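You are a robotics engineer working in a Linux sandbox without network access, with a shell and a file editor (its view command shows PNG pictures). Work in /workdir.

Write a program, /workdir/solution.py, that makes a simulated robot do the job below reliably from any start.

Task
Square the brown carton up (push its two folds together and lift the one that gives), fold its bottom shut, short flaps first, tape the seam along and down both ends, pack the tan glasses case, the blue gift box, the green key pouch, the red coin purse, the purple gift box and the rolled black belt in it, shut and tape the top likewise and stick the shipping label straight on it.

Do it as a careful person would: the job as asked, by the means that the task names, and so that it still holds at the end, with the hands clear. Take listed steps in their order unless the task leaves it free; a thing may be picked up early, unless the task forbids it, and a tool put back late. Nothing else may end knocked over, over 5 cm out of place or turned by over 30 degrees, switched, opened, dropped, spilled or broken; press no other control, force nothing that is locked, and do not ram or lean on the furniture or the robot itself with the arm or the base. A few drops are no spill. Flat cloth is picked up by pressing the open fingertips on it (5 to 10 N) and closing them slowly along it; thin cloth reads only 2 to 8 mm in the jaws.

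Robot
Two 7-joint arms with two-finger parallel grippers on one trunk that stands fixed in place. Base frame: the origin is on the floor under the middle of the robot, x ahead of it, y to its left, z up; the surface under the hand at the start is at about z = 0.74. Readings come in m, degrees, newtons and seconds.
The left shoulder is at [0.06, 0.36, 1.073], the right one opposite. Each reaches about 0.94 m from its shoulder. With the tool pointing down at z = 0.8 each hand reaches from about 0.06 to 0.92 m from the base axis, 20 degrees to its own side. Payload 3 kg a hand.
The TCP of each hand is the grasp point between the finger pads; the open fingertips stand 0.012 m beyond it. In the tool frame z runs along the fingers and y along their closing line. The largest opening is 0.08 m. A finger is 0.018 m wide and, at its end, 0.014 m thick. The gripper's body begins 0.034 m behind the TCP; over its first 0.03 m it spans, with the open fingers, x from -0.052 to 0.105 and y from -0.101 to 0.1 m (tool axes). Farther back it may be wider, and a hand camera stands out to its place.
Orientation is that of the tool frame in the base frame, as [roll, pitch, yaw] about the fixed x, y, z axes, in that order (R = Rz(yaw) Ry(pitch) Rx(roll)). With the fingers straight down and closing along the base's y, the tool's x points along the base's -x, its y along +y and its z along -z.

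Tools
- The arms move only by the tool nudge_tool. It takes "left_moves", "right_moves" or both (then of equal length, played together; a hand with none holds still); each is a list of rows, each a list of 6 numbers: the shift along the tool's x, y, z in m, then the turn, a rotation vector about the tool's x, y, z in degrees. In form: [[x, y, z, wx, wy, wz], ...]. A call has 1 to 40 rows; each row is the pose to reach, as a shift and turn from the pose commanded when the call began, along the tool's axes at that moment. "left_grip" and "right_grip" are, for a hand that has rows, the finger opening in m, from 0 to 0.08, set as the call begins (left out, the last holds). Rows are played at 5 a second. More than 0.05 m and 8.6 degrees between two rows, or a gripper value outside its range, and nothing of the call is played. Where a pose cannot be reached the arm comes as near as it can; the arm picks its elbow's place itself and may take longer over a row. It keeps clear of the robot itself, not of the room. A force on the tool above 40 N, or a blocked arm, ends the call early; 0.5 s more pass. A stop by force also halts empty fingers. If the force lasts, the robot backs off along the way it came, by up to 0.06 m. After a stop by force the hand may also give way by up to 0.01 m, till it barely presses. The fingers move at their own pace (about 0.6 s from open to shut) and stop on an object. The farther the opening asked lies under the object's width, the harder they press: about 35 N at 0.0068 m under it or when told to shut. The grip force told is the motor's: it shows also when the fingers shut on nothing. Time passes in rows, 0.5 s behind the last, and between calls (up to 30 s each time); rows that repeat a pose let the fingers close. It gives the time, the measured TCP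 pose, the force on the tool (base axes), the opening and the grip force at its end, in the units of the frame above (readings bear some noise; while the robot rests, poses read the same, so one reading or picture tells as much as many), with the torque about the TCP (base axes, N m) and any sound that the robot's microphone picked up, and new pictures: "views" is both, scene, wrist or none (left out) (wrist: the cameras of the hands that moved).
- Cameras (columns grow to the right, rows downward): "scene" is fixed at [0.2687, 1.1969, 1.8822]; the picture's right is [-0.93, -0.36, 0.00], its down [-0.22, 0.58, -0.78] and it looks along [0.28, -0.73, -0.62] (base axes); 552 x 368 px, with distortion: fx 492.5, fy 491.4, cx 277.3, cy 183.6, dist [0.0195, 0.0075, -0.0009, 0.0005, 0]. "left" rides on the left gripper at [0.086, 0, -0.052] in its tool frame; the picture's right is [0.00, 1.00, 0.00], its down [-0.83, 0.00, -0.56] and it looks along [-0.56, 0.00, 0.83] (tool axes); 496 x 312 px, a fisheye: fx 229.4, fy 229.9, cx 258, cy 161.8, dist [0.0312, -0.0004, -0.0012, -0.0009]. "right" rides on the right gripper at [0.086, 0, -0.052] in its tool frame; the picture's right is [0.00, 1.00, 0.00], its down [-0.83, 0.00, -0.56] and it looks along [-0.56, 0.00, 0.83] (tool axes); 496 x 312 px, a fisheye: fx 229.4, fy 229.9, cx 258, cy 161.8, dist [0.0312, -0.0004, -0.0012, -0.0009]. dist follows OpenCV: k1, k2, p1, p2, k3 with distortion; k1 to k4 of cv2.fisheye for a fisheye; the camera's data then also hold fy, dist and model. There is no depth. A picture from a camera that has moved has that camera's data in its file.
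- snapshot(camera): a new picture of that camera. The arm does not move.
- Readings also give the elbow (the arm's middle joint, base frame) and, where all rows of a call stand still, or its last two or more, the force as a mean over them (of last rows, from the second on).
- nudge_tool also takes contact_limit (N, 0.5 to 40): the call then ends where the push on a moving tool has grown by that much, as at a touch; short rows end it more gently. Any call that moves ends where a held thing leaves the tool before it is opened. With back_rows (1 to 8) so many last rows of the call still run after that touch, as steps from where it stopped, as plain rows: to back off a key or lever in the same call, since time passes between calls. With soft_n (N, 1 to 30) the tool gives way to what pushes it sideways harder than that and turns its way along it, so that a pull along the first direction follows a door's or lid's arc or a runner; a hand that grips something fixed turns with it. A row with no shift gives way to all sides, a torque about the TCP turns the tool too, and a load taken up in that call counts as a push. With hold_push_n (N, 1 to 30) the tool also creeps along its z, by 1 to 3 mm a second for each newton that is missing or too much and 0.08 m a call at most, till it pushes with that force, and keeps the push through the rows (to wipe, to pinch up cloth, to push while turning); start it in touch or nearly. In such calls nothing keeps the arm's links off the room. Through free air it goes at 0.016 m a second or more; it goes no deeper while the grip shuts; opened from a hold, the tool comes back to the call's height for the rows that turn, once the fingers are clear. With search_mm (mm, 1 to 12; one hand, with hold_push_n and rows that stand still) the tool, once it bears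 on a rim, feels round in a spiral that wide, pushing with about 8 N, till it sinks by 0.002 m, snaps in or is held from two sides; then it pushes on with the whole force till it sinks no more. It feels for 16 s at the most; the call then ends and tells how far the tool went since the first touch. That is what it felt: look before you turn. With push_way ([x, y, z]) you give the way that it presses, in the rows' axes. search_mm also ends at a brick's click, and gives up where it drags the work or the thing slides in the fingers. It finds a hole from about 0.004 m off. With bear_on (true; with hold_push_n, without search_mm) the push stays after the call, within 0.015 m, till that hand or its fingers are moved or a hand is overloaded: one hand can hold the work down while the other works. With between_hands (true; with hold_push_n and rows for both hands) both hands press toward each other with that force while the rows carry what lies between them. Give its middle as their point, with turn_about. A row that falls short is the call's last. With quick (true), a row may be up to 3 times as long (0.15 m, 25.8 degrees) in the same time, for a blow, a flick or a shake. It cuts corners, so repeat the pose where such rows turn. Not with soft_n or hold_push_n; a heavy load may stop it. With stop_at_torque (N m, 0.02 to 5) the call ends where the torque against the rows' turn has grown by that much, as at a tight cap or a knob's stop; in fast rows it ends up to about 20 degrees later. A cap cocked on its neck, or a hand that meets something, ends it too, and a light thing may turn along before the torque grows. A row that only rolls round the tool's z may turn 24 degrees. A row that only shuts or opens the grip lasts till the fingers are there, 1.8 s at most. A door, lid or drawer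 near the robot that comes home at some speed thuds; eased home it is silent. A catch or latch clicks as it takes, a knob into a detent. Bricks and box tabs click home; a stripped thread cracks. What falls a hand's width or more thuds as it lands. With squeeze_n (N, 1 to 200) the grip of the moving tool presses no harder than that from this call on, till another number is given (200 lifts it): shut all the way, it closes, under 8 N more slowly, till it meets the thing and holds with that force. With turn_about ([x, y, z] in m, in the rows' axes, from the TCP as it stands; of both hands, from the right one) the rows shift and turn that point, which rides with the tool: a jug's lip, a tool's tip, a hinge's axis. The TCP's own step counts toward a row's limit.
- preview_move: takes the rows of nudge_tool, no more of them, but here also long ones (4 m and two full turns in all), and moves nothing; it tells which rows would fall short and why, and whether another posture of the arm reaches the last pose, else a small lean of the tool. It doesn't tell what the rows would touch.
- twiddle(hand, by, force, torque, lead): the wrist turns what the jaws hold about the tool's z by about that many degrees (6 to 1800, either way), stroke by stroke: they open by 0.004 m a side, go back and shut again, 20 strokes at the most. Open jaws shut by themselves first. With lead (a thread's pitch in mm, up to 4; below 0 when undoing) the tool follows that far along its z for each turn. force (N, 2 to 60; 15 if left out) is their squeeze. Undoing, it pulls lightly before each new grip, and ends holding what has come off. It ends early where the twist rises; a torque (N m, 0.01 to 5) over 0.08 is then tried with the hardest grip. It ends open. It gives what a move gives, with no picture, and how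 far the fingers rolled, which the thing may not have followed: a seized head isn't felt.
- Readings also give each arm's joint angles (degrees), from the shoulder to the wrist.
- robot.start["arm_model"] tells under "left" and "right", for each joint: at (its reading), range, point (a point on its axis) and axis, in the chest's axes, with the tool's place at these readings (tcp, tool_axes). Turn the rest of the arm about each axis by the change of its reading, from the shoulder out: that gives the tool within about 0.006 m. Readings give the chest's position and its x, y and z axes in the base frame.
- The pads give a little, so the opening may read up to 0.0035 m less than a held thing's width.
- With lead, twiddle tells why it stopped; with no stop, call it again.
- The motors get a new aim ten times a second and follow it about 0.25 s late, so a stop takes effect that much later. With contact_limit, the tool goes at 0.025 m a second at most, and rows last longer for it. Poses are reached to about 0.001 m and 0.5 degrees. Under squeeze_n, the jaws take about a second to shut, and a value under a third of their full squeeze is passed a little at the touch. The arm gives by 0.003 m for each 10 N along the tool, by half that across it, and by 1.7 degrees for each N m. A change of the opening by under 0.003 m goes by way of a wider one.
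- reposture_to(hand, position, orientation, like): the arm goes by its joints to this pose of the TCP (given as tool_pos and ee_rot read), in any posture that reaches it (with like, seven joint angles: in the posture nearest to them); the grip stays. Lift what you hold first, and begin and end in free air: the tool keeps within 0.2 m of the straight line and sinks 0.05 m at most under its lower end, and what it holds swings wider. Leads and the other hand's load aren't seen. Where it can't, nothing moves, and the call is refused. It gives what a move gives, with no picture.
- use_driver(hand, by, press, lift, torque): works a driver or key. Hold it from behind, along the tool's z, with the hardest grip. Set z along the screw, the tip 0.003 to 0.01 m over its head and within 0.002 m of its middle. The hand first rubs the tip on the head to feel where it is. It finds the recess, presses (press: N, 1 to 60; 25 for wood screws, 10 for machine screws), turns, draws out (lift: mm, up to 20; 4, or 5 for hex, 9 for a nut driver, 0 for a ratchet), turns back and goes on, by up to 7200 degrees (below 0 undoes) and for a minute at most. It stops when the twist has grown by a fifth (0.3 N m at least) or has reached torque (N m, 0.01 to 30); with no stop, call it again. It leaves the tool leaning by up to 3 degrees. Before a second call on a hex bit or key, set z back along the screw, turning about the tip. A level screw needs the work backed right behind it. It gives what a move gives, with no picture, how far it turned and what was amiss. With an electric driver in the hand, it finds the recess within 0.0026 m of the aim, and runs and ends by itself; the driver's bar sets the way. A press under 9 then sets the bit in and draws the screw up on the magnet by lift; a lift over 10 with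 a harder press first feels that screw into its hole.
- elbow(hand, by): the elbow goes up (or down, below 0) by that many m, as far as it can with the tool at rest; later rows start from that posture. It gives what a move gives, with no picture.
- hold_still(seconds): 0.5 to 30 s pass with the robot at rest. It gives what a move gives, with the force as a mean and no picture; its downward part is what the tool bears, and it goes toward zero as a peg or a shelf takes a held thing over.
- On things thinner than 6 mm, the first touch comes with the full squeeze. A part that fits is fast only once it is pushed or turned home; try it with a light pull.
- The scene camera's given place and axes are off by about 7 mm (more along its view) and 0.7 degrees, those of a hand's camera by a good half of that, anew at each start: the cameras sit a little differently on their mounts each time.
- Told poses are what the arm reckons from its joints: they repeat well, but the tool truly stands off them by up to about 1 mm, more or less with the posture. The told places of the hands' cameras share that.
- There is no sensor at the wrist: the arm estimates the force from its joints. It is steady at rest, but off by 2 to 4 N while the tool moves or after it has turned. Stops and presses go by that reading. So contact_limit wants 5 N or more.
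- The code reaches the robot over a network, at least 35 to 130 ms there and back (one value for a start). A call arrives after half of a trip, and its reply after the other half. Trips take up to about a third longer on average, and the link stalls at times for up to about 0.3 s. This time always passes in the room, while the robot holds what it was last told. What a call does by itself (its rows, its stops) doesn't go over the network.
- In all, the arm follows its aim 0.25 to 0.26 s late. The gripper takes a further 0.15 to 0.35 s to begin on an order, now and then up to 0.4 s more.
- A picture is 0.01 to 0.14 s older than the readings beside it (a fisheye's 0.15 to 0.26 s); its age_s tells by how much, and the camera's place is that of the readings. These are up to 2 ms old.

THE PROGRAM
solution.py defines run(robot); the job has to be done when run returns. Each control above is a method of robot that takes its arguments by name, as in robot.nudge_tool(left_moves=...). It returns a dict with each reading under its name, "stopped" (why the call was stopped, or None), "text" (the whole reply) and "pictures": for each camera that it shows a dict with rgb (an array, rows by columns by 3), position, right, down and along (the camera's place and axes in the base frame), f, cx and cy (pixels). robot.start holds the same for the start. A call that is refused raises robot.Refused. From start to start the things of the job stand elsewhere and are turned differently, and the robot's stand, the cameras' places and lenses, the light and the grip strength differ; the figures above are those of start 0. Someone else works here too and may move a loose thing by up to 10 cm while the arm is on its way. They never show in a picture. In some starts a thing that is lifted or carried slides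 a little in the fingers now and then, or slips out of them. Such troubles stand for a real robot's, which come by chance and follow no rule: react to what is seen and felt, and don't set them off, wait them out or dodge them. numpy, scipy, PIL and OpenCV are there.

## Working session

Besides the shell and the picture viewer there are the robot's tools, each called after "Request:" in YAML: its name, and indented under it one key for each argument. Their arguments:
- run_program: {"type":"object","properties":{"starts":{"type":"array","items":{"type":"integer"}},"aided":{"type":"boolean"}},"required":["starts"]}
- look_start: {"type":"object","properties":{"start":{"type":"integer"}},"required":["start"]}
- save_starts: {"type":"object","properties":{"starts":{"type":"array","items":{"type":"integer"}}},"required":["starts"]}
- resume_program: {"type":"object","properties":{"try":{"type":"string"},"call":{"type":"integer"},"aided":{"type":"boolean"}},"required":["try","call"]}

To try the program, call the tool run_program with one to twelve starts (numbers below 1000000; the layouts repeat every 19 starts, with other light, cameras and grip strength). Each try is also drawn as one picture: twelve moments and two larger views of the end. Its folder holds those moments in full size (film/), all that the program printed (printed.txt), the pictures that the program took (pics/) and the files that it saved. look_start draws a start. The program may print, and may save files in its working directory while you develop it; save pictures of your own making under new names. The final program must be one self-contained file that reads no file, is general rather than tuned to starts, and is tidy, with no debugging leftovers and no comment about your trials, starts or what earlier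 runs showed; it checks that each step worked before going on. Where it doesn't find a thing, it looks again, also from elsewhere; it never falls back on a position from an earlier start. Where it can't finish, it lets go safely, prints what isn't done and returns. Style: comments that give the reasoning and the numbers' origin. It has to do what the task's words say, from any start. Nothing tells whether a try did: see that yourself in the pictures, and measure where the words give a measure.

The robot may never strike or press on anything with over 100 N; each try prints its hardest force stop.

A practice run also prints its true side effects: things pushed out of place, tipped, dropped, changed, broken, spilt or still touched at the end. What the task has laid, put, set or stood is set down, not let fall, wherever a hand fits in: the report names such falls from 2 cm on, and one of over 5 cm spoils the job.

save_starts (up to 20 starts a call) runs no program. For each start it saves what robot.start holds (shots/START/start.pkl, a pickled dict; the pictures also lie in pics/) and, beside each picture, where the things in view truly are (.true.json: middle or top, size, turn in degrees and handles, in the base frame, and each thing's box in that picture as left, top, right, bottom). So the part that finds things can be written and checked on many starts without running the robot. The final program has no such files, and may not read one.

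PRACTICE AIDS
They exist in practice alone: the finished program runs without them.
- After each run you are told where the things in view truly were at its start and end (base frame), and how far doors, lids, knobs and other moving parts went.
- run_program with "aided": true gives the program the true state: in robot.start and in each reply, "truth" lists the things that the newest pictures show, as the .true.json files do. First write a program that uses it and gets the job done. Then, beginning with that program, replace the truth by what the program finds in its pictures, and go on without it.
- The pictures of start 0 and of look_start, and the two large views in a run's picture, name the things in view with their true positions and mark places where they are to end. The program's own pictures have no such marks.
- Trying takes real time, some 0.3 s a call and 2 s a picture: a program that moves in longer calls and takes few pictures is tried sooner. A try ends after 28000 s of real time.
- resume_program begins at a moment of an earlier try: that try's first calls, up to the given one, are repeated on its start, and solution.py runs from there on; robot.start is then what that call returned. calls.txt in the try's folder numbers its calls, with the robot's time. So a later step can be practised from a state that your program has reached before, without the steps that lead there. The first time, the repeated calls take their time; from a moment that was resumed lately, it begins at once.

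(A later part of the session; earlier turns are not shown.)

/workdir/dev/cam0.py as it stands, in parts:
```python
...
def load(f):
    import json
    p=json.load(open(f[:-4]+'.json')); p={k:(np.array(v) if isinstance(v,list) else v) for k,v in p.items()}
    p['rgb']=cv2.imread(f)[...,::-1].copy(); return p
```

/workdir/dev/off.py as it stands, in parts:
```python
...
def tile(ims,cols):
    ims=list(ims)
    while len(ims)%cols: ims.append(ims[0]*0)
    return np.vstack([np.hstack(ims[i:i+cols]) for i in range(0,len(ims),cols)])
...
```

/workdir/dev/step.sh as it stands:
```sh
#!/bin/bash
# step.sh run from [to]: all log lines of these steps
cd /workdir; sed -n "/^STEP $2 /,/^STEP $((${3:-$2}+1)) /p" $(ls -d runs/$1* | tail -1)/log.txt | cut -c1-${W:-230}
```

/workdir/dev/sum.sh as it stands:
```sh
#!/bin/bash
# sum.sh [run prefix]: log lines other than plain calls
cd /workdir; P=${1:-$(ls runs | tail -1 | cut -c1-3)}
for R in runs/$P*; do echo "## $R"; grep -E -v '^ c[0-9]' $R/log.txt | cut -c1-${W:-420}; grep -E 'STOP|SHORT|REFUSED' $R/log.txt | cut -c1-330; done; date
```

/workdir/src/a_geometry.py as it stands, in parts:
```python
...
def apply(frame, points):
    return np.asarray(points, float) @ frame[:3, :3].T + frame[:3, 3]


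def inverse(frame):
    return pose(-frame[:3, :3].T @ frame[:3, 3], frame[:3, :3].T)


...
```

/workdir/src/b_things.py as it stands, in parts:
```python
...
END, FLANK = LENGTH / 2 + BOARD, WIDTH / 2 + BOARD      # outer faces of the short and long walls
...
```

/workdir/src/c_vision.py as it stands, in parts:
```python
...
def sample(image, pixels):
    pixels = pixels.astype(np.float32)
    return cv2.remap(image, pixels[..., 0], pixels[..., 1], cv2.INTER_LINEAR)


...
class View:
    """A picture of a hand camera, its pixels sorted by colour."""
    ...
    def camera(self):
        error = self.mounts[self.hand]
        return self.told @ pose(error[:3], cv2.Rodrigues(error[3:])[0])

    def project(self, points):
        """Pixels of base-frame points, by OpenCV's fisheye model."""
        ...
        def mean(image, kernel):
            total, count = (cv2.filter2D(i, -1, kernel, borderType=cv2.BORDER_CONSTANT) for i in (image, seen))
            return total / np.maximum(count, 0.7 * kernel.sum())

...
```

Request:
run_program:
  starts: [116,120,125,129]
  aided: true

```text
start 116: the program ran to its end; ended at 485 s after 185 calls; force stops 0; side effects: none; picture: runs/050_start116/film.png
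truly, at the start (base frame, m): tan glasses case middle [0.737, 0.368, 0.756], turned 106.0 degrees; brown carton inside top [0.693, 0.035, 0.828], turned -90.0 degrees; blue gift box middle [0.707, -0.547, 0.751], turned -17.0 degrees; green key pouch middle [0.595, -0.501, 0.751], turned 97.0 degrees; red coin purse middle [0.735, 0.24, 0.752], turned -167.0 degrees; purple gift box middle [0.88, -0.517, 0.754], turned 151.0 degrees; rolled black belt middle [0.64, 0.277, 0.755], turned 103.0 degrees; shipping label middle [0.848, 0.3, 0.815], turned -90.0 degrees; brown carton left bottom flap middle [0.648, 0.07, 0.749], turned to 0.0 degrees (shut 90.0, open 0.0); brown carton front bottom flap middle [0.644, 0.035, 0.742], turned to 0.0 degrees (shut 90.0, open 0.0); brown carton back bottom flap middle [0.644, -0.135, 0.752], turned to 0.0 degrees (shut 90.0, open 0.0); brown carton left wall middle [0.738, 0.07, 0.749], turned to 2.0 degrees (shut 90.0, open 0.0); red tape gun middle [0.752, -0.35, 0.769], turned 0.0 degrees; brown carton back wall middle [0.738, -0.135, 0.752], turned to 178.0 degrees (shut 90.0, open 0.0); brown carton left top flap middle [0.828, 0.07, 0.749], turned to 0.0 degrees (shut 90.0, open 0.0); brown carton front top flap middle [0.832, 0.035, 0.742], turned to 0.0 degrees (shut 90.0, open 0.0)
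truly, at the end (base frame, m): brown carton middle [0.553, 0.003, 0.792], turned 87.0 degrees; tan glasses case middle [0.737, 0.368, 0.756], turned 106.0 degrees; brown carton inside top [0.639, -0.002, 0.748], turned 87.0 degrees; blue gift box middle [0.707, -0.547, 0.751], turned -17.0 degrees; green key pouch middle [0.595, -0.501, 0.751], turned 97.0 degrees; red coin purse middle [0.622, 0.381, 0.752], turned 179.0 degrees; purple gift box middle [0.88, -0.517, 0.754], turned 151.0 degrees; rolled black belt middle [0.64, 0.277, 0.755], turned 103.0 degrees; shipping label middle [0.848, 0.3, 0.815], turned -90.0 degrees; brown carton right top flap middle [0.645, 0.147, 0.875], turned to -32.9 degrees (shut 90.0, open 0.0); brown carton left top flap middle [0.633, -0.144, 0.876], turned to -32.7 degrees (shut 90.0, open 0.0); brown carton right wall middle [0.645, 0.123, 0.792], turned to 87.8 degrees (shut 90.0, open 0.0); brown carton left wall middle [0.633, -0.12, 0.792], turned to 87.8 degrees (shut 90.0, open 0.0); brown carton front top flap middle [0.529, 0.004, 0.88], turned to -32.2 degrees (shut 90.0, open 0.0); brown carton back top flap middle [0.749, -0.001, 0.88], turned to -32.3 degrees (shut 90.0, open 0.0); brown carton right bottom flap middle [0.645, 0.08, 0.746], turned to 89.9 degrees (shut 90.0, open 0.0)
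truly, parts that move: brown carton left bottom flap turns from 90 (shut) to 0 (open) degrees: 0 at the start, 0 to 149.7 on the way, 89.9 at the end; brown carton front bottom flap turns from 90 (shut) to 0 (open) degrees: 0 at the start, 0 to 90.3 on the way, 90.2 at the end; brown carton back bottom flap turns from 90 (shut) to 0 (open) degrees: 0 at the start, 0 to 90.1 on the way, 90 at the end; brown carton left wall turns from 90 (shut) to 0 (open) degrees: 2 at the start, 2 to 132.1 on the way, 87.8 at the end; brown carton back wall turns from 90 (shut) to 0 (open) degrees: 178 at the start, 47.9 to 178 on the way, 92.2 at the end; brown carton left top flap turns from 90 (shut) to 0 (open) degrees: 0 at the start, -67.8 to 0 on the way, -32.7 at the end; brown carton front top flap turns from 90 (shut) to 0 (open) degrees: 0 at the start, -67.2 to 1.8 on the way, -32.2 at the end; brown carton back top flap turns from 90 (shut) to 0 (open) degrees: 0 at the start, -67.5 to 1.1 on the way, -32.3 at the end

start 120: the program ran to its end; ended at 367 s after 136 calls; force stops 0; side effects: order carton back bottom is still touched; order gun is still touched; picture: runs/050_start120/film.png
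truly, at the start (base frame, m): tan glasses case middle [0.776, 0.438, 0.756], turned -165.0 degrees; brown carton inside top [0.641, 0.072, 0.829], turned -84.0 degrees; blue gift box middle [0.78, -0.519, 0.751], turned -72.0 degrees; green key pouch middle [0.922, -0.529, 0.751], turned -146.0 degrees; red coin purse middle [0.74, 0.288, 0.752], turned 73.0 degrees; purple gift box middle [0.613, -0.515, 0.754], turned 82.0 degrees; rolled black belt middle [0.65, 0.301, 0.755], turned 53.0 degrees; shipping label middle [0.847, 0.284, 0.815], turned -89.0 degrees; brown carton left bottom flap middle [0.593, 0.103, 0.749], turned to 0.0 degrees (shut 90.0, open 0.0); brown carton front bottom flap middle [0.592, 0.067, 0.742], turned to 0.0 degrees (shut 90.0, open 0.0); brown carton left wall middle [0.682, 0.112, 0.749], turned to 2.0 degrees (shut 90.0, open 0.0); red tape gun middle [0.722, -0.28, 0.769], turned 15.0 degrees; brown carton left top flap middle [0.772, 0.12, 0.749], turned to 0.0 degrees (shut 90.0, open 0.0); brown carton back bottom flap middle [0.609, -0.102, 0.752], turned to 0.0 degrees (shut 90.0, open 0.0); brown carton front top flap middle [0.779, 0.086, 0.742], turned to 0.0 degrees (shut 90.0, open 0.0); brown carton back wall middle [0.702, -0.092, 0.752], turned to 178.0 degrees (shut 90.0, open 0.0)
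truly, at the end (base frame, m): brown carton middle [0.63, -0.084, 0.876], turned -12.0 degrees; tan glasses case middle [0.776, 0.438, 0.756], turned -165.0 degrees; brown carton inside top [0.648, 0.001, 0.921], turned -12.0 degrees; blue gift box middle [0.78, -0.519, 0.751], turned -72.0 degrees; green key pouch middle [0.922, -0.529, 0.751], turned -146.0 degrees; red coin purse middle [0.691, 0.321, 0.752], turned 73.0 degrees; purple gift box middle [0.613, -0.515, 0.754], turned 82.0 degrees; rolled black belt middle [0.581, 0.37, 0.755], turned 53.0 degrees; shipping label middle [0.847, 0.284, 0.815], turned -89.0 degrees; brown carton back bottom flap middle [0.664, 0.042, 0.927], turned to 90.0 degrees (shut 90.0, open 0.0); red tape gun middle [0.399, 0.073, 0.952], turned -13.0 degrees; brown carton back wall middle [0.673, 0.085, 0.876], turned to 92.3 degrees (shut 90.0, open 0.0); brown carton right bottom flap middle [0.729, -0.015, 0.923], turned to 90.7 degrees (shut 90.0, open 0.0); brown carton front bottom flap middle [0.639, -0.041, 0.927], turned to 90.3 degrees (shut 90.0, open 0.0); brown carton right wall middle [0.77, -0.025, 0.876], turned to 87.7 degrees (shut 90.0, open 0.0); brown carton left bottom flap middle [0.574, 0.016, 0.922], turned to 91.3 degrees (shut 90.0, open 0.0)
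truly, parts that move: brown carton left bottom flap turns from 90 (shut) to 0 (open) degrees: 0 at the start, 0 to 150.1 on the way, 91.3 at the end; brown carton front bottom flap turns from 90 (shut) to 0 (open) degrees: 0 at the start, 0 to 90.3 on the way, 90.3 at the end; brown carton left wall turns from 90 (shut) to 0 (open) degrees: 2 at the start, 2 to 131.8 on the way, 87.7 at the end; brown carton left top flap turns from 90 (shut) to 0 (open) degrees: 0 at the start, 0 to 0 on the way, 0 at the end; brown carton back bottom flap turns from 90 (shut) to 0 (open) degrees: 0 at the start, 0 to 90 on the way, 90 at the end; brown carton front top flap turns from 90 (shut) to 0 (open) degrees: 0 at the start, 0 to 1.3 on the way, 1.3 at the end; brown carton back wall turns from 90 (shut) to 0 (open) degrees: 178 at the start, 48.2 to 178 on the way, 92.3 at the end; brown carton back top flap turns from 90 (shut) to 0 (open) degrees: 0 at the start, 0 to 0.8 on the way, 0.8 at the end

start 125: the program ran to its end; ended at 419 s after 158 calls; force stops 0; side effects: none; picture: runs/050_start125/film.png
truly, at the start (base frame, m): tan glasses case middle [0.602, 0.573, 0.756], turned 57.0 degrees; brown carton inside top [0.693, 0.185, 0.828], turned -90.0 degrees; blue gift box middle [0.793, -0.341, 0.751], turned 30.0 degrees; green key pouch middle [0.672, -0.406, 0.751], turned -81.0 degrees; red coin purse middle [0.743, 0.367, 0.752], turned 148.0 degrees; purple gift box middle [0.914, -0.332, 0.754], turned 66.0 degrees; rolled black belt middle [0.618, 0.445, 0.755], turned -17.0 degrees; shipping label middle [0.848, 0.45, 0.815], turned -90.0 degrees; brown carton left bottom flap middle [0.648, 0.22, 0.749], turned to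 0.0 degrees (shut 90.0, open 0.0); brown carton front bottom flap middle [0.644, 0.185, 0.742], turned to 0.0 degrees (shut 90.0, open 0.0); brown carton back bottom flap middle [0.644, 0.015, 0.752], turned to 0.0 degrees (shut 90.0, open 0.0); brown carton left wall middle [0.738, 0.22, 0.749], turned to 2.0 degrees (shut 90.0, open 0.0); brown carton back wall middle [0.738, 0.015, 0.752], turned to 178.0 degrees (shut 90.0, open 0.0); brown carton left top flap middle [0.828, 0.22, 0.749], turned to 0.0 degrees (shut 90.0, open 0.0); red tape gun middle [0.752, -0.2, 0.769], turned 0.0 degrees; brown carton front top flap middle [0.832, 0.185, 0.742], turned to 0.0 degrees (shut 90.0, open 0.0)
truly, at the end (base frame, m): brown carton middle [0.552, 0.034, 0.792], turned 87.0 degrees; tan glasses case middle [0.602, 0.573, 0.756], turned 57.0 degrees; brown carton inside top [0.639, 0.029, 0.748], turned 87.0 degrees; blue gift box middle [0.793, -0.341, 0.751], turned 30.0 degrees; green key pouch middle [0.672, -0.406, 0.751], turned -81.0 degrees; red coin purse middle [0.743, 0.367, 0.752], turned 148.0 degrees; purple gift box middle [0.914, -0.332, 0.754], turned 66.0 degrees; rolled black belt middle [0.618, 0.445, 0.755], turned -17.0 degrees; shipping label middle [0.848, 0.45, 0.815], turned -90.0 degrees; brown carton right top flap middle [0.645, 0.177, 0.876], turned to -32.3 degrees (shut 90.0, open 0.0); brown carton left top flap middle [0.633, -0.113, 0.876], turned to -32.6 degrees (shut 90.0, open 0.0); brown carton right wall middle [0.645, 0.154, 0.792], turned to 88.0 degrees (shut 90.0, open 0.0); brown carton left wall middle [0.633, -0.09, 0.792], turned to 88.0 degrees (shut 90.0, open 0.0); brown carton back top flap middle [0.749,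 0.029, 0.88], turned to -32.0 degrees (shut 90.0, open 0.0); brown carton front top flap middle [0.529, 0.035, 0.88], turned to -32.2 degrees (shut 90.0, open 0.0); brown carton right bottom flap middle [0.644, 0.111, 0.746], turned to 89.9 degrees (shut 90.0, open 0.0)
truly, parts that move: brown carton left bottom flap turns from 90 (shut) to 0 (open) degrees: 0 at the start, 0 to 149.7 on the way, 89.9 at the end; brown carton front bottom flap turns from 90 (shut) to 0 (open) degrees: 0 at the start, 0 to 90.3 on the way, 90.2 at the end; brown carton back bottom flap turns from 90 (shut) to 0 (open) degrees: 0 at the start, 0 to 90.1 on the way, 90 at the end; brown carton left wall turns from 90 (shut) to 0 (open) degrees: 2 at the start, 2 to 132.2 on the way, 88 at the end; brown carton back wall turns from 90 (shut) to 0 (open) degrees: 178 at the start, 47.8 to 178 on the way, 92 at the end; brown carton left top flap turns from 90 (shut) to 0 (open) degrees: 0 at the start, -68 to 0 on the way, -32.6 at the end; brown carton front top flap turns from 90 (shut) to 0 (open) degrees: 0 at the start, -67.5 to 1.6 on the way, -32.2 at the end; brown carton back top flap turns from 90 (shut) to 0 (open) degrees: 0 at the start, -66.9 to 1.1 on the way, -32 at the end

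start 129: the program ran to its end; ended at 422 s after 158 calls; force stops 0; side effects: none; picture: runs/050_start129/film.png
truly, at the start (base frame, m): tan glasses case middle [0.608, 0.483, 0.756], turned -77.0 degrees; brown carton inside top [0.693, 0.085, 0.828], turned -90.0 degrees; blue gift box middle [0.819, -0.485, 0.751], turned 177.0 degrees; green key pouch middle [0.603, -0.438, 0.751], turned 75.0 degrees; red coin purse middle [0.736, 0.469, 0.752], turned 40.0 degrees; purple gift box middle [0.919, -0.475, 0.754], turned -99.0 degrees; rolled black belt middle [0.61, 0.356, 0.755], turned -43.0 degrees; shipping label middle [0.848, 0.35, 0.815], turned -90.0 degrees; brown carton back bottom flap middle [0.644, -0.085, 0.752], turned to 0.0 degrees (shut 90.0, open 0.0); brown carton right bottom flap middle [0.648, -0.12, 0.745], turned to -0.0 degrees (shut 90.0, open 0.0); brown carton back wall middle [0.738, -0.085, 0.752], turned to 178.0 degrees (shut 90.0, open 0.0); brown carton right wall middle [0.738, -0.12, 0.745], turned to 2.0 degrees (shut 90.0, open 0.0); red tape gun middle [0.752, -0.3, 0.769], turned 0.0 degrees; brown carton right top flap middle [0.828, -0.12, 0.745], turned to -0.0 degrees (shut 90.0, open 0.0); brown carton back top flap middle [0.832, -0.085, 0.752], turned to 0.0 degrees (shut 90.0, open 0.0); brown carton front bottom flap middle [0.644, 0.085, 0.742], turned to 0.0 degrees (shut 90.0, open 0.0)
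truly, at the end (base frame, m): brown carton middle [0.555, 0.001, 0.792], turned 88.0 degrees; tan glasses case middle [0.608, 0.483, 0.756], turned -77.0 degrees; brown carton inside top [0.642, -0.002, 0.748], turned 88.0 degrees; blue gift box middle [0.819, -0.485, 0.751], turned 177.0 degrees; green key pouch middle [0.603, -0.438, 0.751], turned 75.0 degrees; red coin purse middle [0.736, 0.469, 0.752], turned 40.0 degrees; purple gift box middle [0.919, -0.475, 0.754], turned -99.0 degrees; rolled black belt middle [0.61, 0.356, 0.755], turned -43.0 degrees; shipping label middle [0.848, 0.35, 0.815], turned -90.0 degrees; brown carton right top flap middle [0.647, 0.146, 0.875], turned to -33.2 degrees (shut 90.0, open 0.0); brown carton left top flap middle [0.637, -0.145, 0.876], turned to -33.0 degrees (shut 90.0, open 0.0); brown carton right wall middle [0.647, 0.123, 0.793], turned to 87.8 degrees (shut 90.0, open 0.0); brown carton left wall middle [0.637, -0.121, 0.793], turned to 87.8 degrees (shut 90.0, open 0.0); brown carton back top flap middle [0.752, -0.001, 0.88], turned to -32.5 degrees (shut 90.0, open 0.0); brown carton front top flap middle [0.532, 0.002, 0.879], turned to -32.5 degrees (shut 90.0, open 0.0); brown carton right bottom flap middle [0.647, 0.079, 0.746], turned to 89.9 degrees (shut 90.0, open 0.0)
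truly, parts that move: brown carton back bottom flap turns from 90 (shut) to 0 (open) degrees: 0 at the start, 0 to 90 on the way, 89.9 at the end; brown carton right bottom flap turns from 90 (shut) to 0 (open) degrees: -0 at the start, -0 to 150.2 on the way, 89.9 at the end; brown carton back wall turns from 90 (shut) to 0 (open) degrees: 178 at the start, 48.4 to 178 on the way, 92.2 at the end; brown carton right wall turns from 90 (shut) to 0 (open) degrees: 2 at the start, 2 to 131.6 on the way, 87.8 at the end; brown carton right top flap turns from 90 (shut) to 0 (open) degrees: -0 at the start, -68.9 to 0.1 on the way, -33.2 at the end; brown carton back top flap turns from 90 (shut) to 0 (open) degrees: 0 at the start, -67.8 to 0.4 on the way, -32.5 at the end; brown carton front bottom flap turns from 90 (shut) to 0 (open) degrees: 0 at the start, 0 to 90.3 on the way, 90.2 at the end; brown carton left bottom flap turns from 90 (shut) to 0 (open) degrees: 0 at the start, 0 to 149.9 on the way, 89.9 at the end
```

```bash
cd /workdir && W=260 dev/sum.sh
```

```text
## runs/050_start116
STEP 0 look over the table @0
SURVEY s0.92 s0.67 s0.86 s0.95 s0.81 s0.73 s0.67 s0.86 s0.89 f0.90,0.93,0.95,0.88,0.97,0.95,0.88,0.97,0.93
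SURVEY carton (738 -50 -0.1) err(-0 -0 -0) tape (716 -367 0.4) err(19 0 0) shipping (848 300 -0.1) err(-0 -0 -0) green (593 -498 -87.1) err(-2 3 -4) red (734 240 11.4) err(-1 0 -2) tan (736 368 -73.7) err(-1 -0 0) purple (878 -517 -29.4) err(-2 -0 -0) blue (70
STEP 1 make room round the carton @9
LOC carton (738 -50 -0.2) err(-0 0 -0) off 1 f0.84
LOC carton (619 -49 -0.2) err(0 1 -0) off 4 f0.88
SHIFT red coin purse left carry 620 380 740
LOC red (734 240 11.4) err(-1 0 -2) off None f0.39 s0.90 f0.42
SURVEY s0.86 f0.97
SURVEY red (734 240 12.1) err(-1 0 -1) [-0.8 -2.8  3.9  0.   0.   0.2] [ 3.  -6.2  0.6  0.  -0.5 -0. ]
SHIFT red coin purse left carry 620 380 740
LOC red (733 240 13.8) err(-2 0 1) off 3 f0.53 s0.90 f0.50
LOC red (620 382 0.4) err(-2 1 1) off 2 f0.59 s0.90 f0.67
STEP 2 square the carton up @45
LOC carton (619 -50 -0.2) err(0 0 -0) off 0 f0.87
STEP 3 stand it bottom up @60
LOC carton (619 -52 -0.7) off 2 f0.83
STEP 4 fold the short bottom flaps @68
LOC carton (646 1 -90.0) err(1 -1 -0) off 1 f0.97
STEP 5 turn the bottom's seam to the robot @76
LOC carton (646 -1 -89.9) err(0 -2 0) off 2 f0.93
STEP 6 fold the long bottom flaps @86
LOC carton (647 2 -13.2) err(3 2 -1) off 4 f0.89
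STEP 7 tape the bottom @94
LOC carton (648 -0 -14.2) err(3 -0 -1) off 3 f0.81
LOC tape (716 -367 0.4) off 1 f0.96
droop -0.3231968125663728
STEP 8 turn the carton over @148
LOC carton (650 -1 -13.2) err(4 -0 -1) off 4 f0.78
STEP 9 spread the long top flaps @160
LOC carton (666 -0 -5.0) err(-3 -0 -0) off 1 f0.92
STEP 10 turn the carton for packing @168
LOC carton (666 0 -4.5) err(-3 0 1) off 1 f0.90
STEP 11 spread the short top flaps @178
LOC carton (639 1 -92.1) err(0 4 -0) off 8 f0.83
END @185
## runs/050_start120
STEP 0 look over the table @0
SURVEY s0.93 s0.76 s0.85 s0.80 s0.86 s0.69 s0.88 s0.92 s0.80 f0.90,0.96,0.96,0.97,0.97,0.89,0.89,0.94,0.92
SURVEY carton (695 -8 5.5) err(-0 -1 -0) tape (694 -305 14.9) err(21 5 -0) shipping (846 284 0.9) err(-1 -0 -0) green (921 -528 36.8) err(-1 1 3) red (740 288 74.0) err(-0 0 1) tan (774 437 15.2) err(-2 -1 0) purple (613 -514 82.9) err(0 1 1) blue (781 -519 -7
STEP 1 make room round the carton @9
LOC carton (694 -8 5.6) err(-1 -1 -0) off 1 f0.84
LOC carton (620 21 -0.1) err(-1 0 -0) off 6 f0.83
SHIFT rolled black belt left slide 580 371 740
LOC rolled (650 302 8.7) err(-0 1 -0) off 2 f0.78
LOC rolled (581 371 8.7) err(0 1 -0) off 1 f0.76
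SHIFT red coin purse left slide 688 318 740
LOC red (738 284 73.8) err(-2 -4 1) off 4 f0.69 s0.73 f0.69
LOC red (690 317 71.2) err(-1 -4 -2) off 6 f0.57 s0.90 f0.58
STEP 2 square the carton up @43
LOC carton (621 21 -0.2) err(-0 0 -0) off 0 f0.85
STEP 3 stand it bottom up @58
LOC carton (621 19 -0.5) off 3 f0.84
STEP 4 fold the short bottom flaps @66
LOC carton (645 1 -89.7) err(1 -0 0) off 1 f0.96
STEP 5 turn the bottom's seam to the robot @74
LOC carton (645 -0 -90.1) err(0 -0 -0) off 1 f0.96
STEP 6 fold the long bottom flaps @85
LOC carton (648 1 -13.7) err(3 1 -2) off 5 f0.93
STEP 7 tape the bottom @93
LOC carton (648 1 -15.1) err(3 0 -2) off 2 f0.77
LOC tape (694 -305 15.0) off 0 f0.96
droop -0.20253419527491165
TROUBLE no tape came off the roll on the near wall
END @136
## runs/050_start125
STEP 0 look over the table @0
SURVEY s0.92 s0.68 s0.80 s0.88 s0.79 s0.92 s0.62 s0.79 s0.79 f0.88,0.95,0.95,0.97,0.92,0.88,0.83,0.79,0.97
SURVEY carton (738 99 -0.2) err(0 -1 -0) tape (717 -217 0.3) err(20 -0 0) shipping (848 450 0.2) err(-0 -0 0) green (671 -404 -83.8) err(-1 2 -3) red (741 367 -30.5) err(-2 -0 1) tan (601 573 57.5) err(-1 0 0) purple (913 -333 64.5) err(-1 -1 -2) blue (792 -34
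STEP 1 make room round the carton @9
LOC carton (739 99 -0.2) err(1 -1 -0) off 0 f0.83
LOC carton (626 100 0.9) err(0 -0 -0) off 12 f0.84
STEP 2 square the carton up @19
LOC carton (626 100 0.9) err(1 -0 -0) off 0 f0.85
STEP 3 stand it bottom up @34
LOC carton (627 96 0.4) off 5 f0.90
STEP 4 fold the short bottom flaps @42
LOC carton (642 30 -90.0) err(1 -1 0) off 1 f0.94
STEP 5 turn the bottom's seam to the robot @50
LOC carton (642 29 -90.0) err(1 -1 0) off 1 f0.95
STEP 6 fold the long bottom flaps @60
LOC carton (643 29 -12.4) err(3 -1 -1) off 5 f0.92
STEP 7 tape the bottom @68
LOC carton (643 28 -13.1) err(2 -1 -1) off 2 f0.84
LOC tape (717 -218 0.4) off 1 f0.97
droop -0.8039200384860721
STEP 8 turn the carton over @121
LOC carton (645 28 -10.7) err(1 -1 -1) off 5 f0.90
STEP 9 spread the long top flaps @133
LOC carton (665 29 -4.8) err(-3 -1 0) off 1 f0.93
STEP 10 turn the carton for packing @141
LOC carton (665 28 -4.0) err(-2 -1 1) off 2 f0.86
STEP 11 spread the short top flaps @151
LOC carton (639 31 -92.3) err(0 3 -0) off 4 f0.88
END @158
## runs/050_start129
STEP 0 look over the table @0
SURVEY s0.93 s0.63 s0.79 s0.93 s0.79 s0.78 s0.52 s0.70 s0.82 f0.91,0.96,0.94,0.91,0.96,0.96,0.55,0.87,0.91
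SURVEY carton (738 -0 -0.2) err(0 -0 -0) tape (717 -317 0.5) err(20 0 0) shipping (849 349 -0.3) err(1 -1 -0) green (602 -439 70.4) err(-1 -1 -5) red (735 467 37.2) err(-1 -2 -3) tan (608 481 -76.4) err(-0 -2 1) purple (917 -477 -41.3) err(-2 -2 58) blue (818 
STEP 1 make room round the carton @9
LOC carton (738 -0 -0.2) err(-0 -0 -0) off 1 f0.86
LOC carton (624 -0 0.6) err(-0 -0 -0) off 10 f0.87
STEP 2 square the carton up @19
LOC carton (624 -0 0.7) err(-1 -0 -0) off 0 f0.87
STEP 3 stand it bottom up @34
LOC carton (623 -4 -0.7) off 5 f0.82
STEP 4 fold the short bottom flaps @42
LOC carton (645 -1 -89.2) err(-0 -2 1) off 2 f0.97
STEP 5 turn the bottom's seam to the robot @50
LOC carton (645 -1 -89.8) err(-0 -2 0) off 1 f0.96
STEP 6 fold the long bottom flaps @60
LOC carton (646 -0 -13.6) err(2 -0 -2) off 3 f0.93
STEP 7 tape the bottom @68
LOC carton (646 0 -14.4) err(1 -1 -1) off 2 f0.89
LOC tape (716 -317 0.5) off 0 f0.97
droop -0.9960323960541834
STEP 8 turn the carton over @121
LOC carton (651 1 -12.0) err(4 -1 -1) off 7 f0.84
STEP 9 spread the long top flaps @133
LOC carton (666 -3 -4.8) err(-4 -2 0) off 3 f0.89
STEP 10 turn the carton for packing @141
LOC carton (666 -4 -4.4) err(-4 -1 1) off 2 f0.89
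STEP 11 spread the short top flaps @151
LOC carton (641 1 -91.6) err(-1 3 0) off 5 f0.85
END @158
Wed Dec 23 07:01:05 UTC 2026
```

```bash
cd /workdir && W=110 dev/step.sh 050_start120 7; W=110 dev/step.sh 050_start116 7 | tail -42
```

```text
STEP 7 tape the bottom @93
 c94 t280 |L 618 191 1152 F0,0,0 w80 |R 618 -189 1152 F0,1,0 w79 
 c95 snap fbf=49 bbf=49 ftf=1
LOC carton (648 1 -15.1) err(3 0 -2) off 2 f0.77
 c97 t285 |R 560 -380 1080 F0,0,1 w79 
 c98 t287 reposture_to |R 560 -380 1080 F1,0,0 w79 
 c99 t290 |L 588 18 1048 F2,0,0 w80 
 c100 t292 |L 588 17 944 F2,0,11 w79 
 c101 t295 |R 694 -305 959 F1,0,1 w79 
 c102 snap fbf=89 bbf=88
LOC tape (694 -305 15.0) off 0 f0.96
 c103 t297 |R 694 -303 809 F1,1,0 w44 
 c104 t299 |R 694 -304 769 F-1,1,3 w44 
 c105 t300 |R 694 -304 769 F-1,2,3 w24 
 c106 t302 |R 705 -301 769 F-1,1,0 w24 
 c107 t303 |R 705 -301 769 F-1,0,0 w22 T-0.0,-0.1,0.1 w22.2 
 c109 t305 |R 706 -301 819 F0,1,-5 w22 T-0.1,0.2,-0.2 w21.8 
 c110 t314 |R 812 -268 1127 F-2,0,-3 w22 T0.0,0.0,-0.0 w21.8 
droop -0.20253419527491165
 c112 t316 |R 829 -48 1039 F-4,0,-1 w22 T-0.1,0.1,-0.1 w21.8 
 c113 t317 |R 816 -44 1039 F-2,1,-2 w22 T0.1,0.1,-0.1 w21.8 
 c114 t320 |R 806 -43 1064 F0,1,-4 w22 T-0.0,-0.7,-0.2 w22.2 rip
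 c115 t322 |R 803 -42 1092 F2,0,-3 w22 T-0.3,-0.9,-0.3 w22.3 rip
 c116 t327 |R 789 -36 1118 F-4,0,-2 w22 T-0.0,0.1,-0.1 w21.8 
 c117 t327 |R 789 -36 1118 F-3,0,-3 w22 T0.0,0.1,-0.1 w21.8 
 c118 t329 |R 789 -36 1115 F-2,2,0 w22 T-0.2,0.2,0.0 w21.8 
 c119 t330 |R 789 -36 1114 F-4,2,-2 w22 T-0.0,0.2,-0.1 w21.8 
 c120 t331 |R 789 -36 1113 F-3,2,-2 w22 T-0.0,0.2,-0.0 w21.8 
 c121 t332 |R 788 -36 1113 F-3,1,-2 w22 T-0.1,0.2,0.1 w21.8 
 c122 t334 |R 789 -36 1111 F-2,1,0 w22 T-0.2,0.2,0.2 w21.8 
 c123 t335 |R 788 -36 1111 F-3,1,0 w22 T-0.3,0.2,0.1 w21.8 
 c124 t336 |R 788 -36 1110 F-3,1,3 w22 T-0.2,0.2,0.1 w21.8 rip
 c125 t338 |R 721 -17 1110 F-3,2,0 w22 T0.2,0.2,-0.0 w21.8 rip, rip
 c126 t344 |L 694 57 959 F0,0,1 w80 
 c127 t345 |L 694 56 944 F-1,0,8 w80 
 c128 t352 |R 418 66 1063 F-2,3,1 w22 T0.2,-0.4,0.1 w21.8 rip, rip, rip, rip
 c129 t357 |R 358 82 974 F-2,3,-2 w22 T0.0,0.3,0.2 w21.8 
 c130 t358 |R 358 82 974 F-2,3,-2 w22 T-0.1,0.3,0.2 w21.8 
 c131 t360 |R 362 81 974 F-3,1,-2 w22 T-0.0,0.4,0.1 w21.8 
 c132 t361 |R 364 80 974 F-3,3,-3 w22 T-0.0,0.3,0.1 w21.8 
 c133 t362 |R 365 80 974 F-5,4,-3 w22 T0.1,0.5,0.0 w21.8 
 c134 t363 |R 366 80 974 F-6,4,-3 w22 T0.0,0.5,-0.1 w21.8 rip
 c135 t364 |R 368 80 974 F-9,4,-3 w22 T0.1,0.6,-0.2 w21.8 
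 c136 t367 |R 368 80 942 F-7,3,-3 w22 T0.2,0.5,0.1 w21.8 
TROUBLE no tape came off the roll on the near wall
END @136
 c107 t310 |R 728 -366 770 F-1,0,0 w24 
 c108 t312 |R 728 -366 769 F0,0,0 w22 T-0.4,-0.3,-0.2 w22.0 
 c110 t314 |R 728 -366 819 F0,0,-6 w22 T-0.2,0.1,0.1 w22.0 
 c111 t322 |R 813 -267 1127 F4,-1,-6 w22 T0.2,0.2,0.5 w22.0 
droop -0.3231968125663728
 c113 t325 |R 828 -46 1039 F4,-2,-5 w22 T0.1,0.1,0.8 w22.0 
 c114 t326 |R 815 -42 1038 F3,-1,-5 w22 T0.1,0.2,0.6 w22.0 
 c115 t328 |R 805 -41 1063 F6,-2,-6 w22 T-0.1,-0.6,0.3 w22.2 rip
 c116 t331 |R 803 -40 1092 F7,-3,-6 w22 T-0.1,-0.8,0.3 w22.5 rip
 c117 t335 |R 788 -36 1118 F3,-1,-6 w22 T0.1,0.2,0.5 w22.0 
 c118 t336 |R 788 -35 1118 F3,-1,-6 w22 T0.2,0.1,0.5 w22.0 
 c119 t337 |R 788 -35 1115 F2,-2,-6 w22 T0.1,0.2,0.5 w22.0 
 c120 t338 |R 788 -35 1114 F2,-2,-6 w22 T0.1,0.2,0.5 w22.0 
 c121 t340 |R 788 -36 1113 F2,-1,-6 w22 T0.1,0.1,0.5 w22.0 
 c122 t341 |R 788 -36 1112 F2,-1,-5 w22 T0.1,0.1,0.5 w22.0 
 c123 t342 |R 788 -36 1112 F2,-2,-4 w22 T0.1,0.1,0.5 w22.0 
 c124 t343 |R 788 -35 1111 F3,-2,-2 w22 T0.1,0.2,0.6 w22.0 
 c125 t344 |R 788 -35 1110 F3,-2,2 w22 T0.1,0.3,0.6 w22.0 rip
 c126 t347 |R 720 -17 1110 F4,0,2 w22 T0.1,0.2,0.4 w22.0 rip, rip
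 c127 t352 |L 693 55 959 F-2,0,0 w80 
 c128 t353 |L 692 55 944 F-3,0,11 w80 
 c129 t361 |R 416 60 1064 F3,-3,-1 w22 T-0.1,-0.6,0.5 w22.0 rip, rip, rip, rip, rip
 c130 t366 |R 356 76 974 F2,-3,-5 w22 T0.1,-0.1,0.4 w22.0 
 c131 t367 |R 355 76 974 F2,-3,-5 w22 T0.2,-0.1,0.3 w22.0 
 c132 t368 |R 360 75 973 F1,-2,-5 w22 T0.1,-0.1,0.4 w22.0 
 c133 t369 |R 361 74 974 F2,-2,-5 w22 T0.1,-0.1,0.5 w22.0 
 c134 t370 |R 363 74 974 F-2,-3,-5 w22 T0.0,0.1,0.4 w22.0 
 c135 t372 |R 364 74 973 F-2,-2,-6 w22 T0.2,0.1,0.4 w22.0 rip
 c136 t373 |R 365 74 973 F-5,-1,-6 w22 T0.3,0.1,0.4 w22.0 
 c137 t375 |R 365 73 941 F-4,0,-5 w22 T0.1,0.3,0.5 w22.0 rip
 c138 t377 |R 417 60 1008 F1,-1,-6 w22 T0.2,0.1,0.3 w22.2 
 c139 t378 |R 429 58 1017 F1,-2,-6 w22 T0.1,0.2,0.6 w22.2 
 c140 t379 |R 440 54 1024 F0,-2,-6 w22 T0.1,0.3,0.3 w22.2 snap
 c141 t380 |R 388 67 1030 F3,-2,-6 w22 T0.2,-0.0,0.6 w22.2 
 c142 t382 |R 432 -143 1099 F2,0,-6 w22 T0.1,0.2,0.5 w22.0 
 c143 t388 |R 727 -367 900 F-1,1,-5 w22 T-0.2,-0.0,0.0 w22.0 
 c144 t391 |R 727 -366 780 F0,-1,-5 w22 T-0.1,0.2,0.1 w22.0 
 c145 t392 |R 728 -365 770 F0,0,-1 w22 T-0.0,-0.5,-0.1 w22.0 
 c146 t393 |R 728 -365 769 F1,0,0 w45 
 c147 t394 |R 727 -366 839 F0,1,0 w45 
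 c148 t395 |L 693 55 1009 F-1,-2,-1 w80 
STEP 8 turn the carton over @148
```

```bash
cd /workdir && cat dev/mont.py; ls runs/050_start116/pics | grep png | tail -14 | tr '\n' ' '; python3 dev/mont.py v/a.png 1.3 3 $(ls runs/050_start116/pics/*.png | tail -8) runs/050_start120/film/$(ls runs/050_start120/film | tail -1)
```

```text
import sys,glob,numpy as np,cv2
# usage: mont.py out scale cols files...   (wrist pictures are turned upright)
out,sc,cols=sys.argv[1],float(sys.argv[2]),int(sys.argv[3]); ims=[]
for f in sys.argv[4:]:
    im=cv2.imread(f)
    if ('_left' in f or '_right' in f) : im=im[::-1,::-1]
    im=cv2.resize(im,None,fx=sc,fy=sc,interpolation=cv2.INTER_CUBIC if sc>1 else cv2.INTER_AREA)
    cv2.putText(im,f.split('/')[-1][:-4],(5,16),0,0.55,(0,255,255),1,cv2.LINE_AA); ims.append(im)
H=max(i.shape[0] for i in ims);W=max(i.shape[1] for i in ims); rows=-(-len(ims)//cols)
M=np.zeros((rows*H,cols*W,3),np.uint8)
for k,im in enumerate(ims): M[k//cols*H:k//cols*H+im.shape[0],k%cols*W:k%cols*W+im.shape[1]]=im
cv2.imwrite(out,M)
113_right.png 122_left.png 123_right.png 130_right.png 136_right.png 140_right.png 182_left.png 183_right.png 196_left.png 197_right.png 204_left.png 205_right.png 215_left.png 216_right.png 
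```

View /workdir/v/a.png

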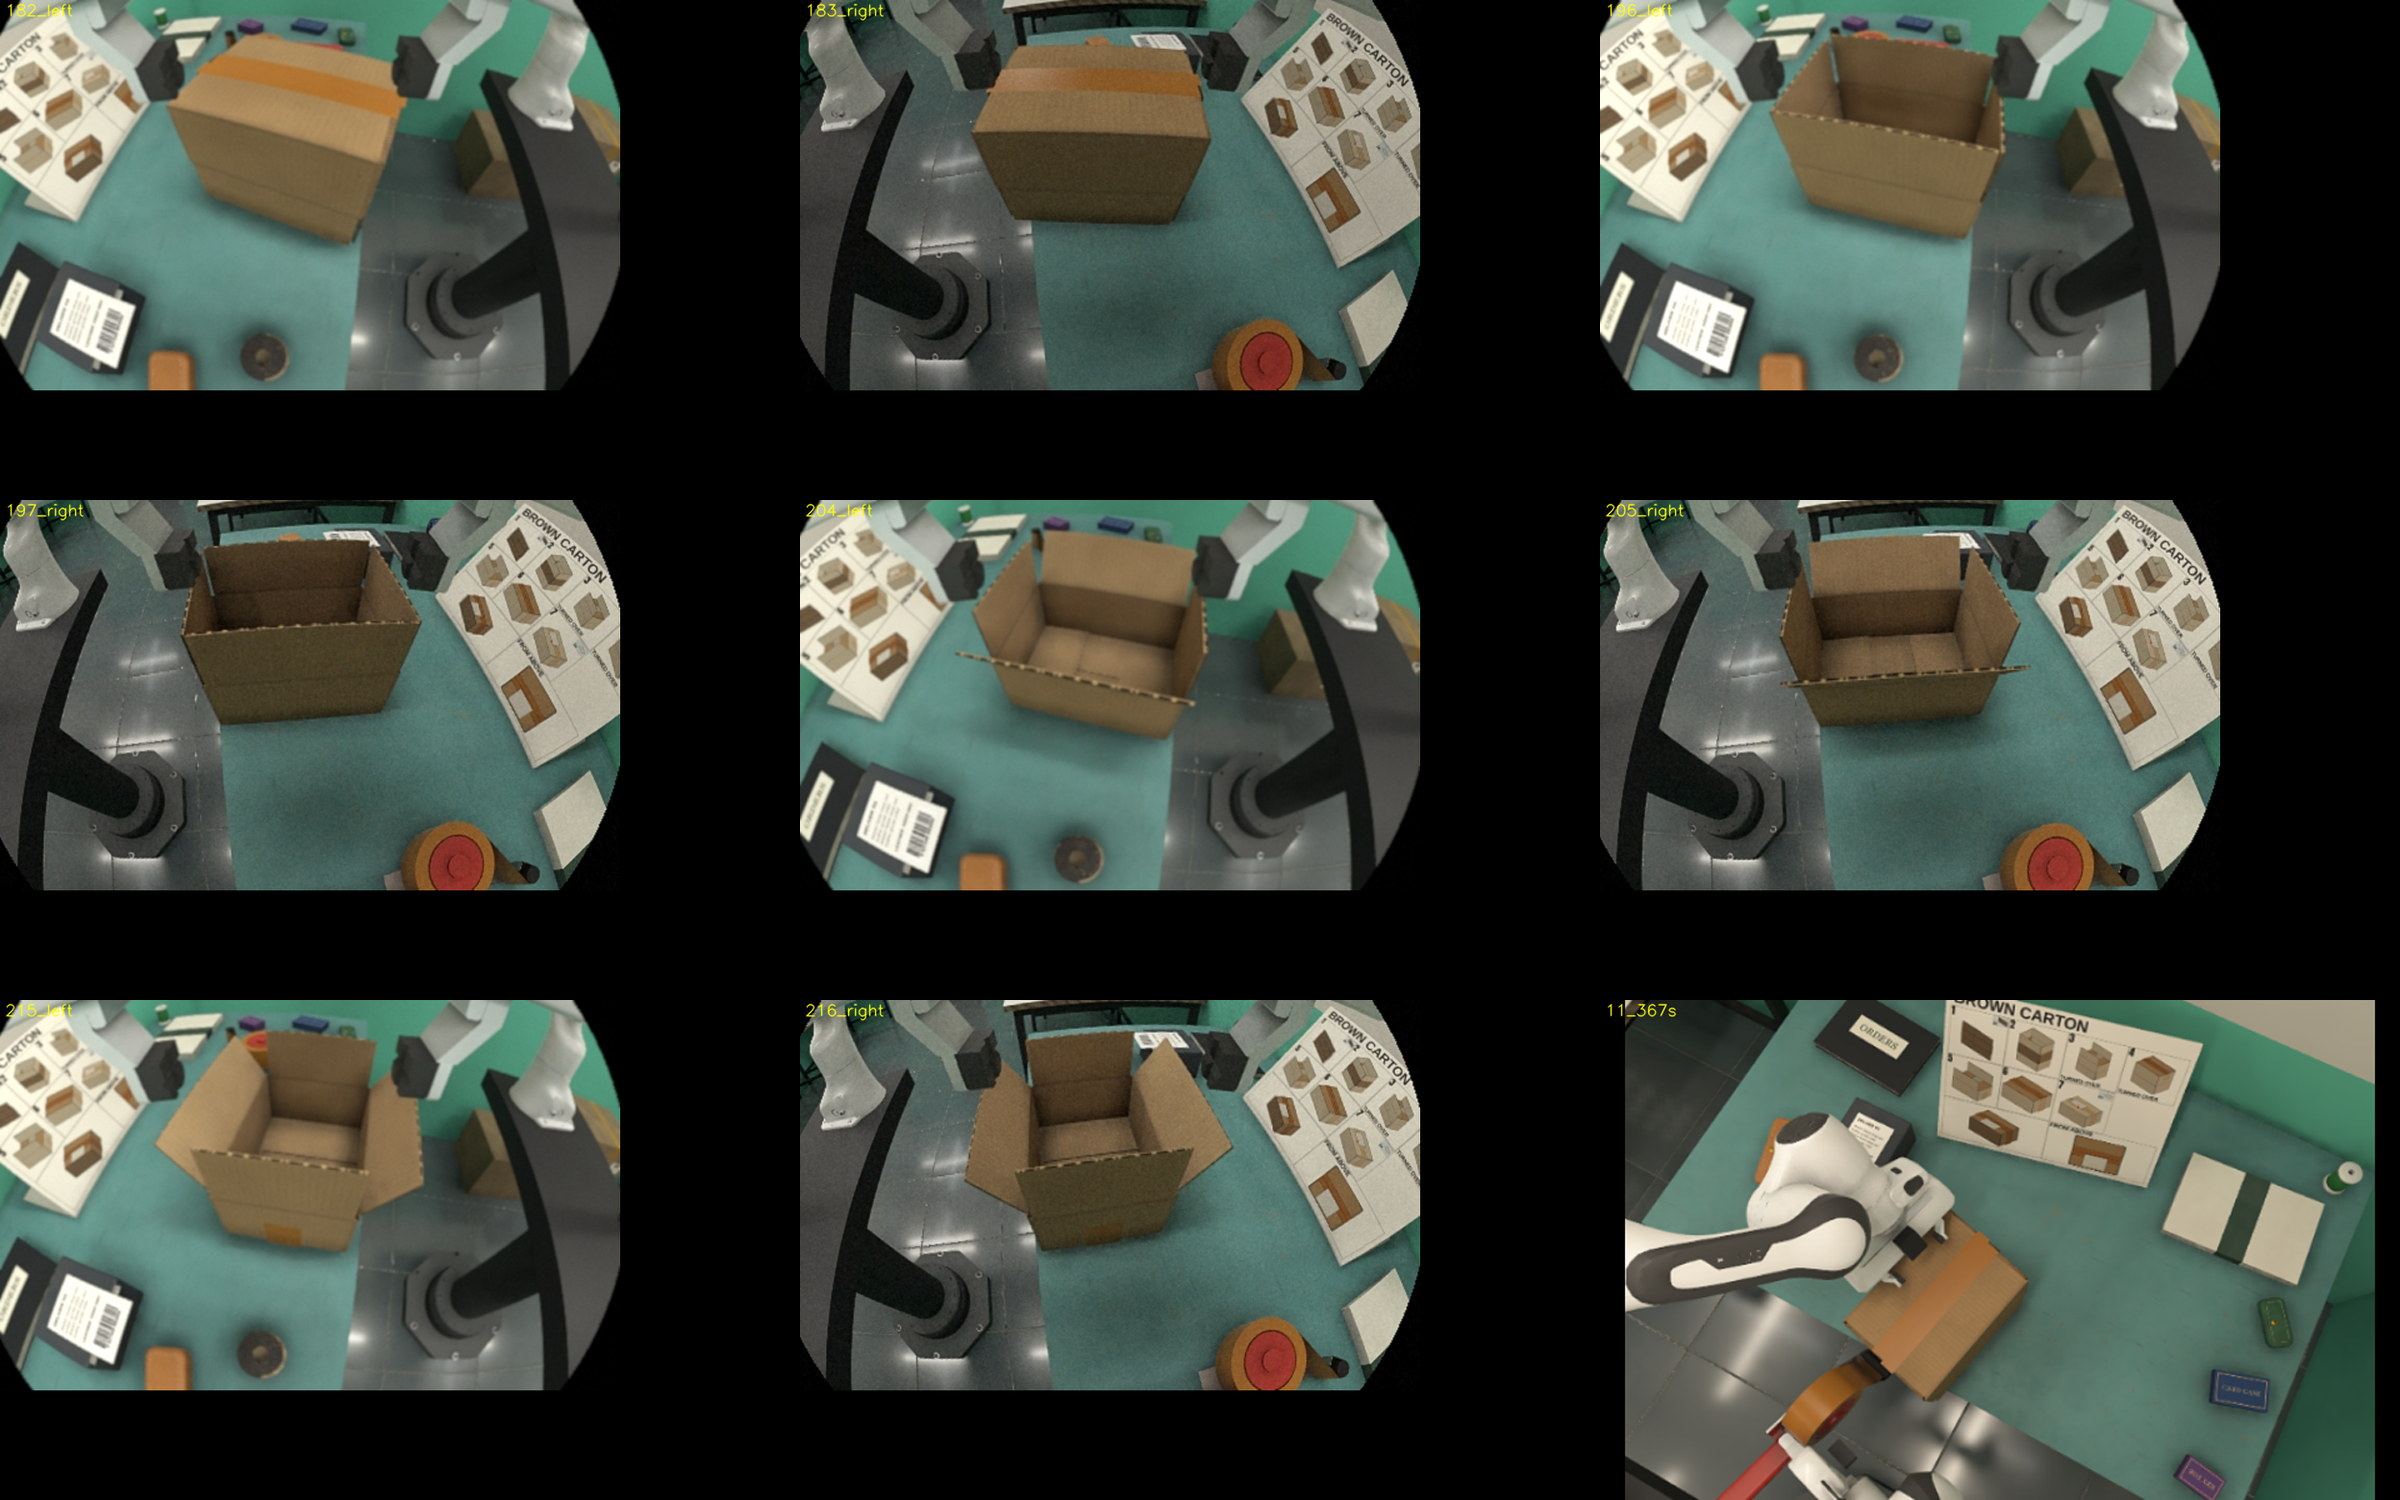

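```bash
cd /workdir && cat >> dev/off.py <<'E'
def loadloc(f):
    import pickle; d=pickle.load(open(f,'rb'))
    d['views']=[View(dict(p,rgb=cv2.imdecode(p['rgb'],1)),h,t,o,d['mounts']) for p,h,t,o in d['views']]; return d
def rect_(view,frame,us,vs,f):
    U,V=np.meshgrid(us,vs); P=np.stack(np.broadcast_arrays(*f(U,V)),-1); return sample(np.uint8(view.picture['rgb'][...,::-1]),view.project(apply(frame,P)))
E
cat > dev/t6.py <<'E'
exec(open('/workdir/dev/off.py').read())
ims=[]
for f in sys.argv[1:]:
    d=loadloc(f); B=d['prior']
    for v in d['views']:
        s=np.sign(apply(inverse(B),v.camera()[:3,3])[0])
        im=rect_(v,B,np.arange(-.1,.1,.0006),np.arange(.12,-.01,-.0006),lambda u,w:(s*END,u,w)); im=cv2.convertScaleAbs(im,alpha=160/im[...,2].mean())
        for k in range(11): cv2.line(im,(0,int((.12-k*.01)/.0006)),(20 if k%5 else 50,int((.12-k*.01)/.0006)),(255,255,255),1)
        ims.append(im)
cv2.imwrite('/workdir/v/a.png',tile(ims,4 if len(ims)>6 else 2 if len(ims)<5 else 3))
E
python3 dev/t6.py runs/050_start116/loc_18[0-9].pkl runs/050_start125/loc_15[0-9].pkl runs/050_start129/loc_15[0-9].pkl
```

```text
(no output)
```

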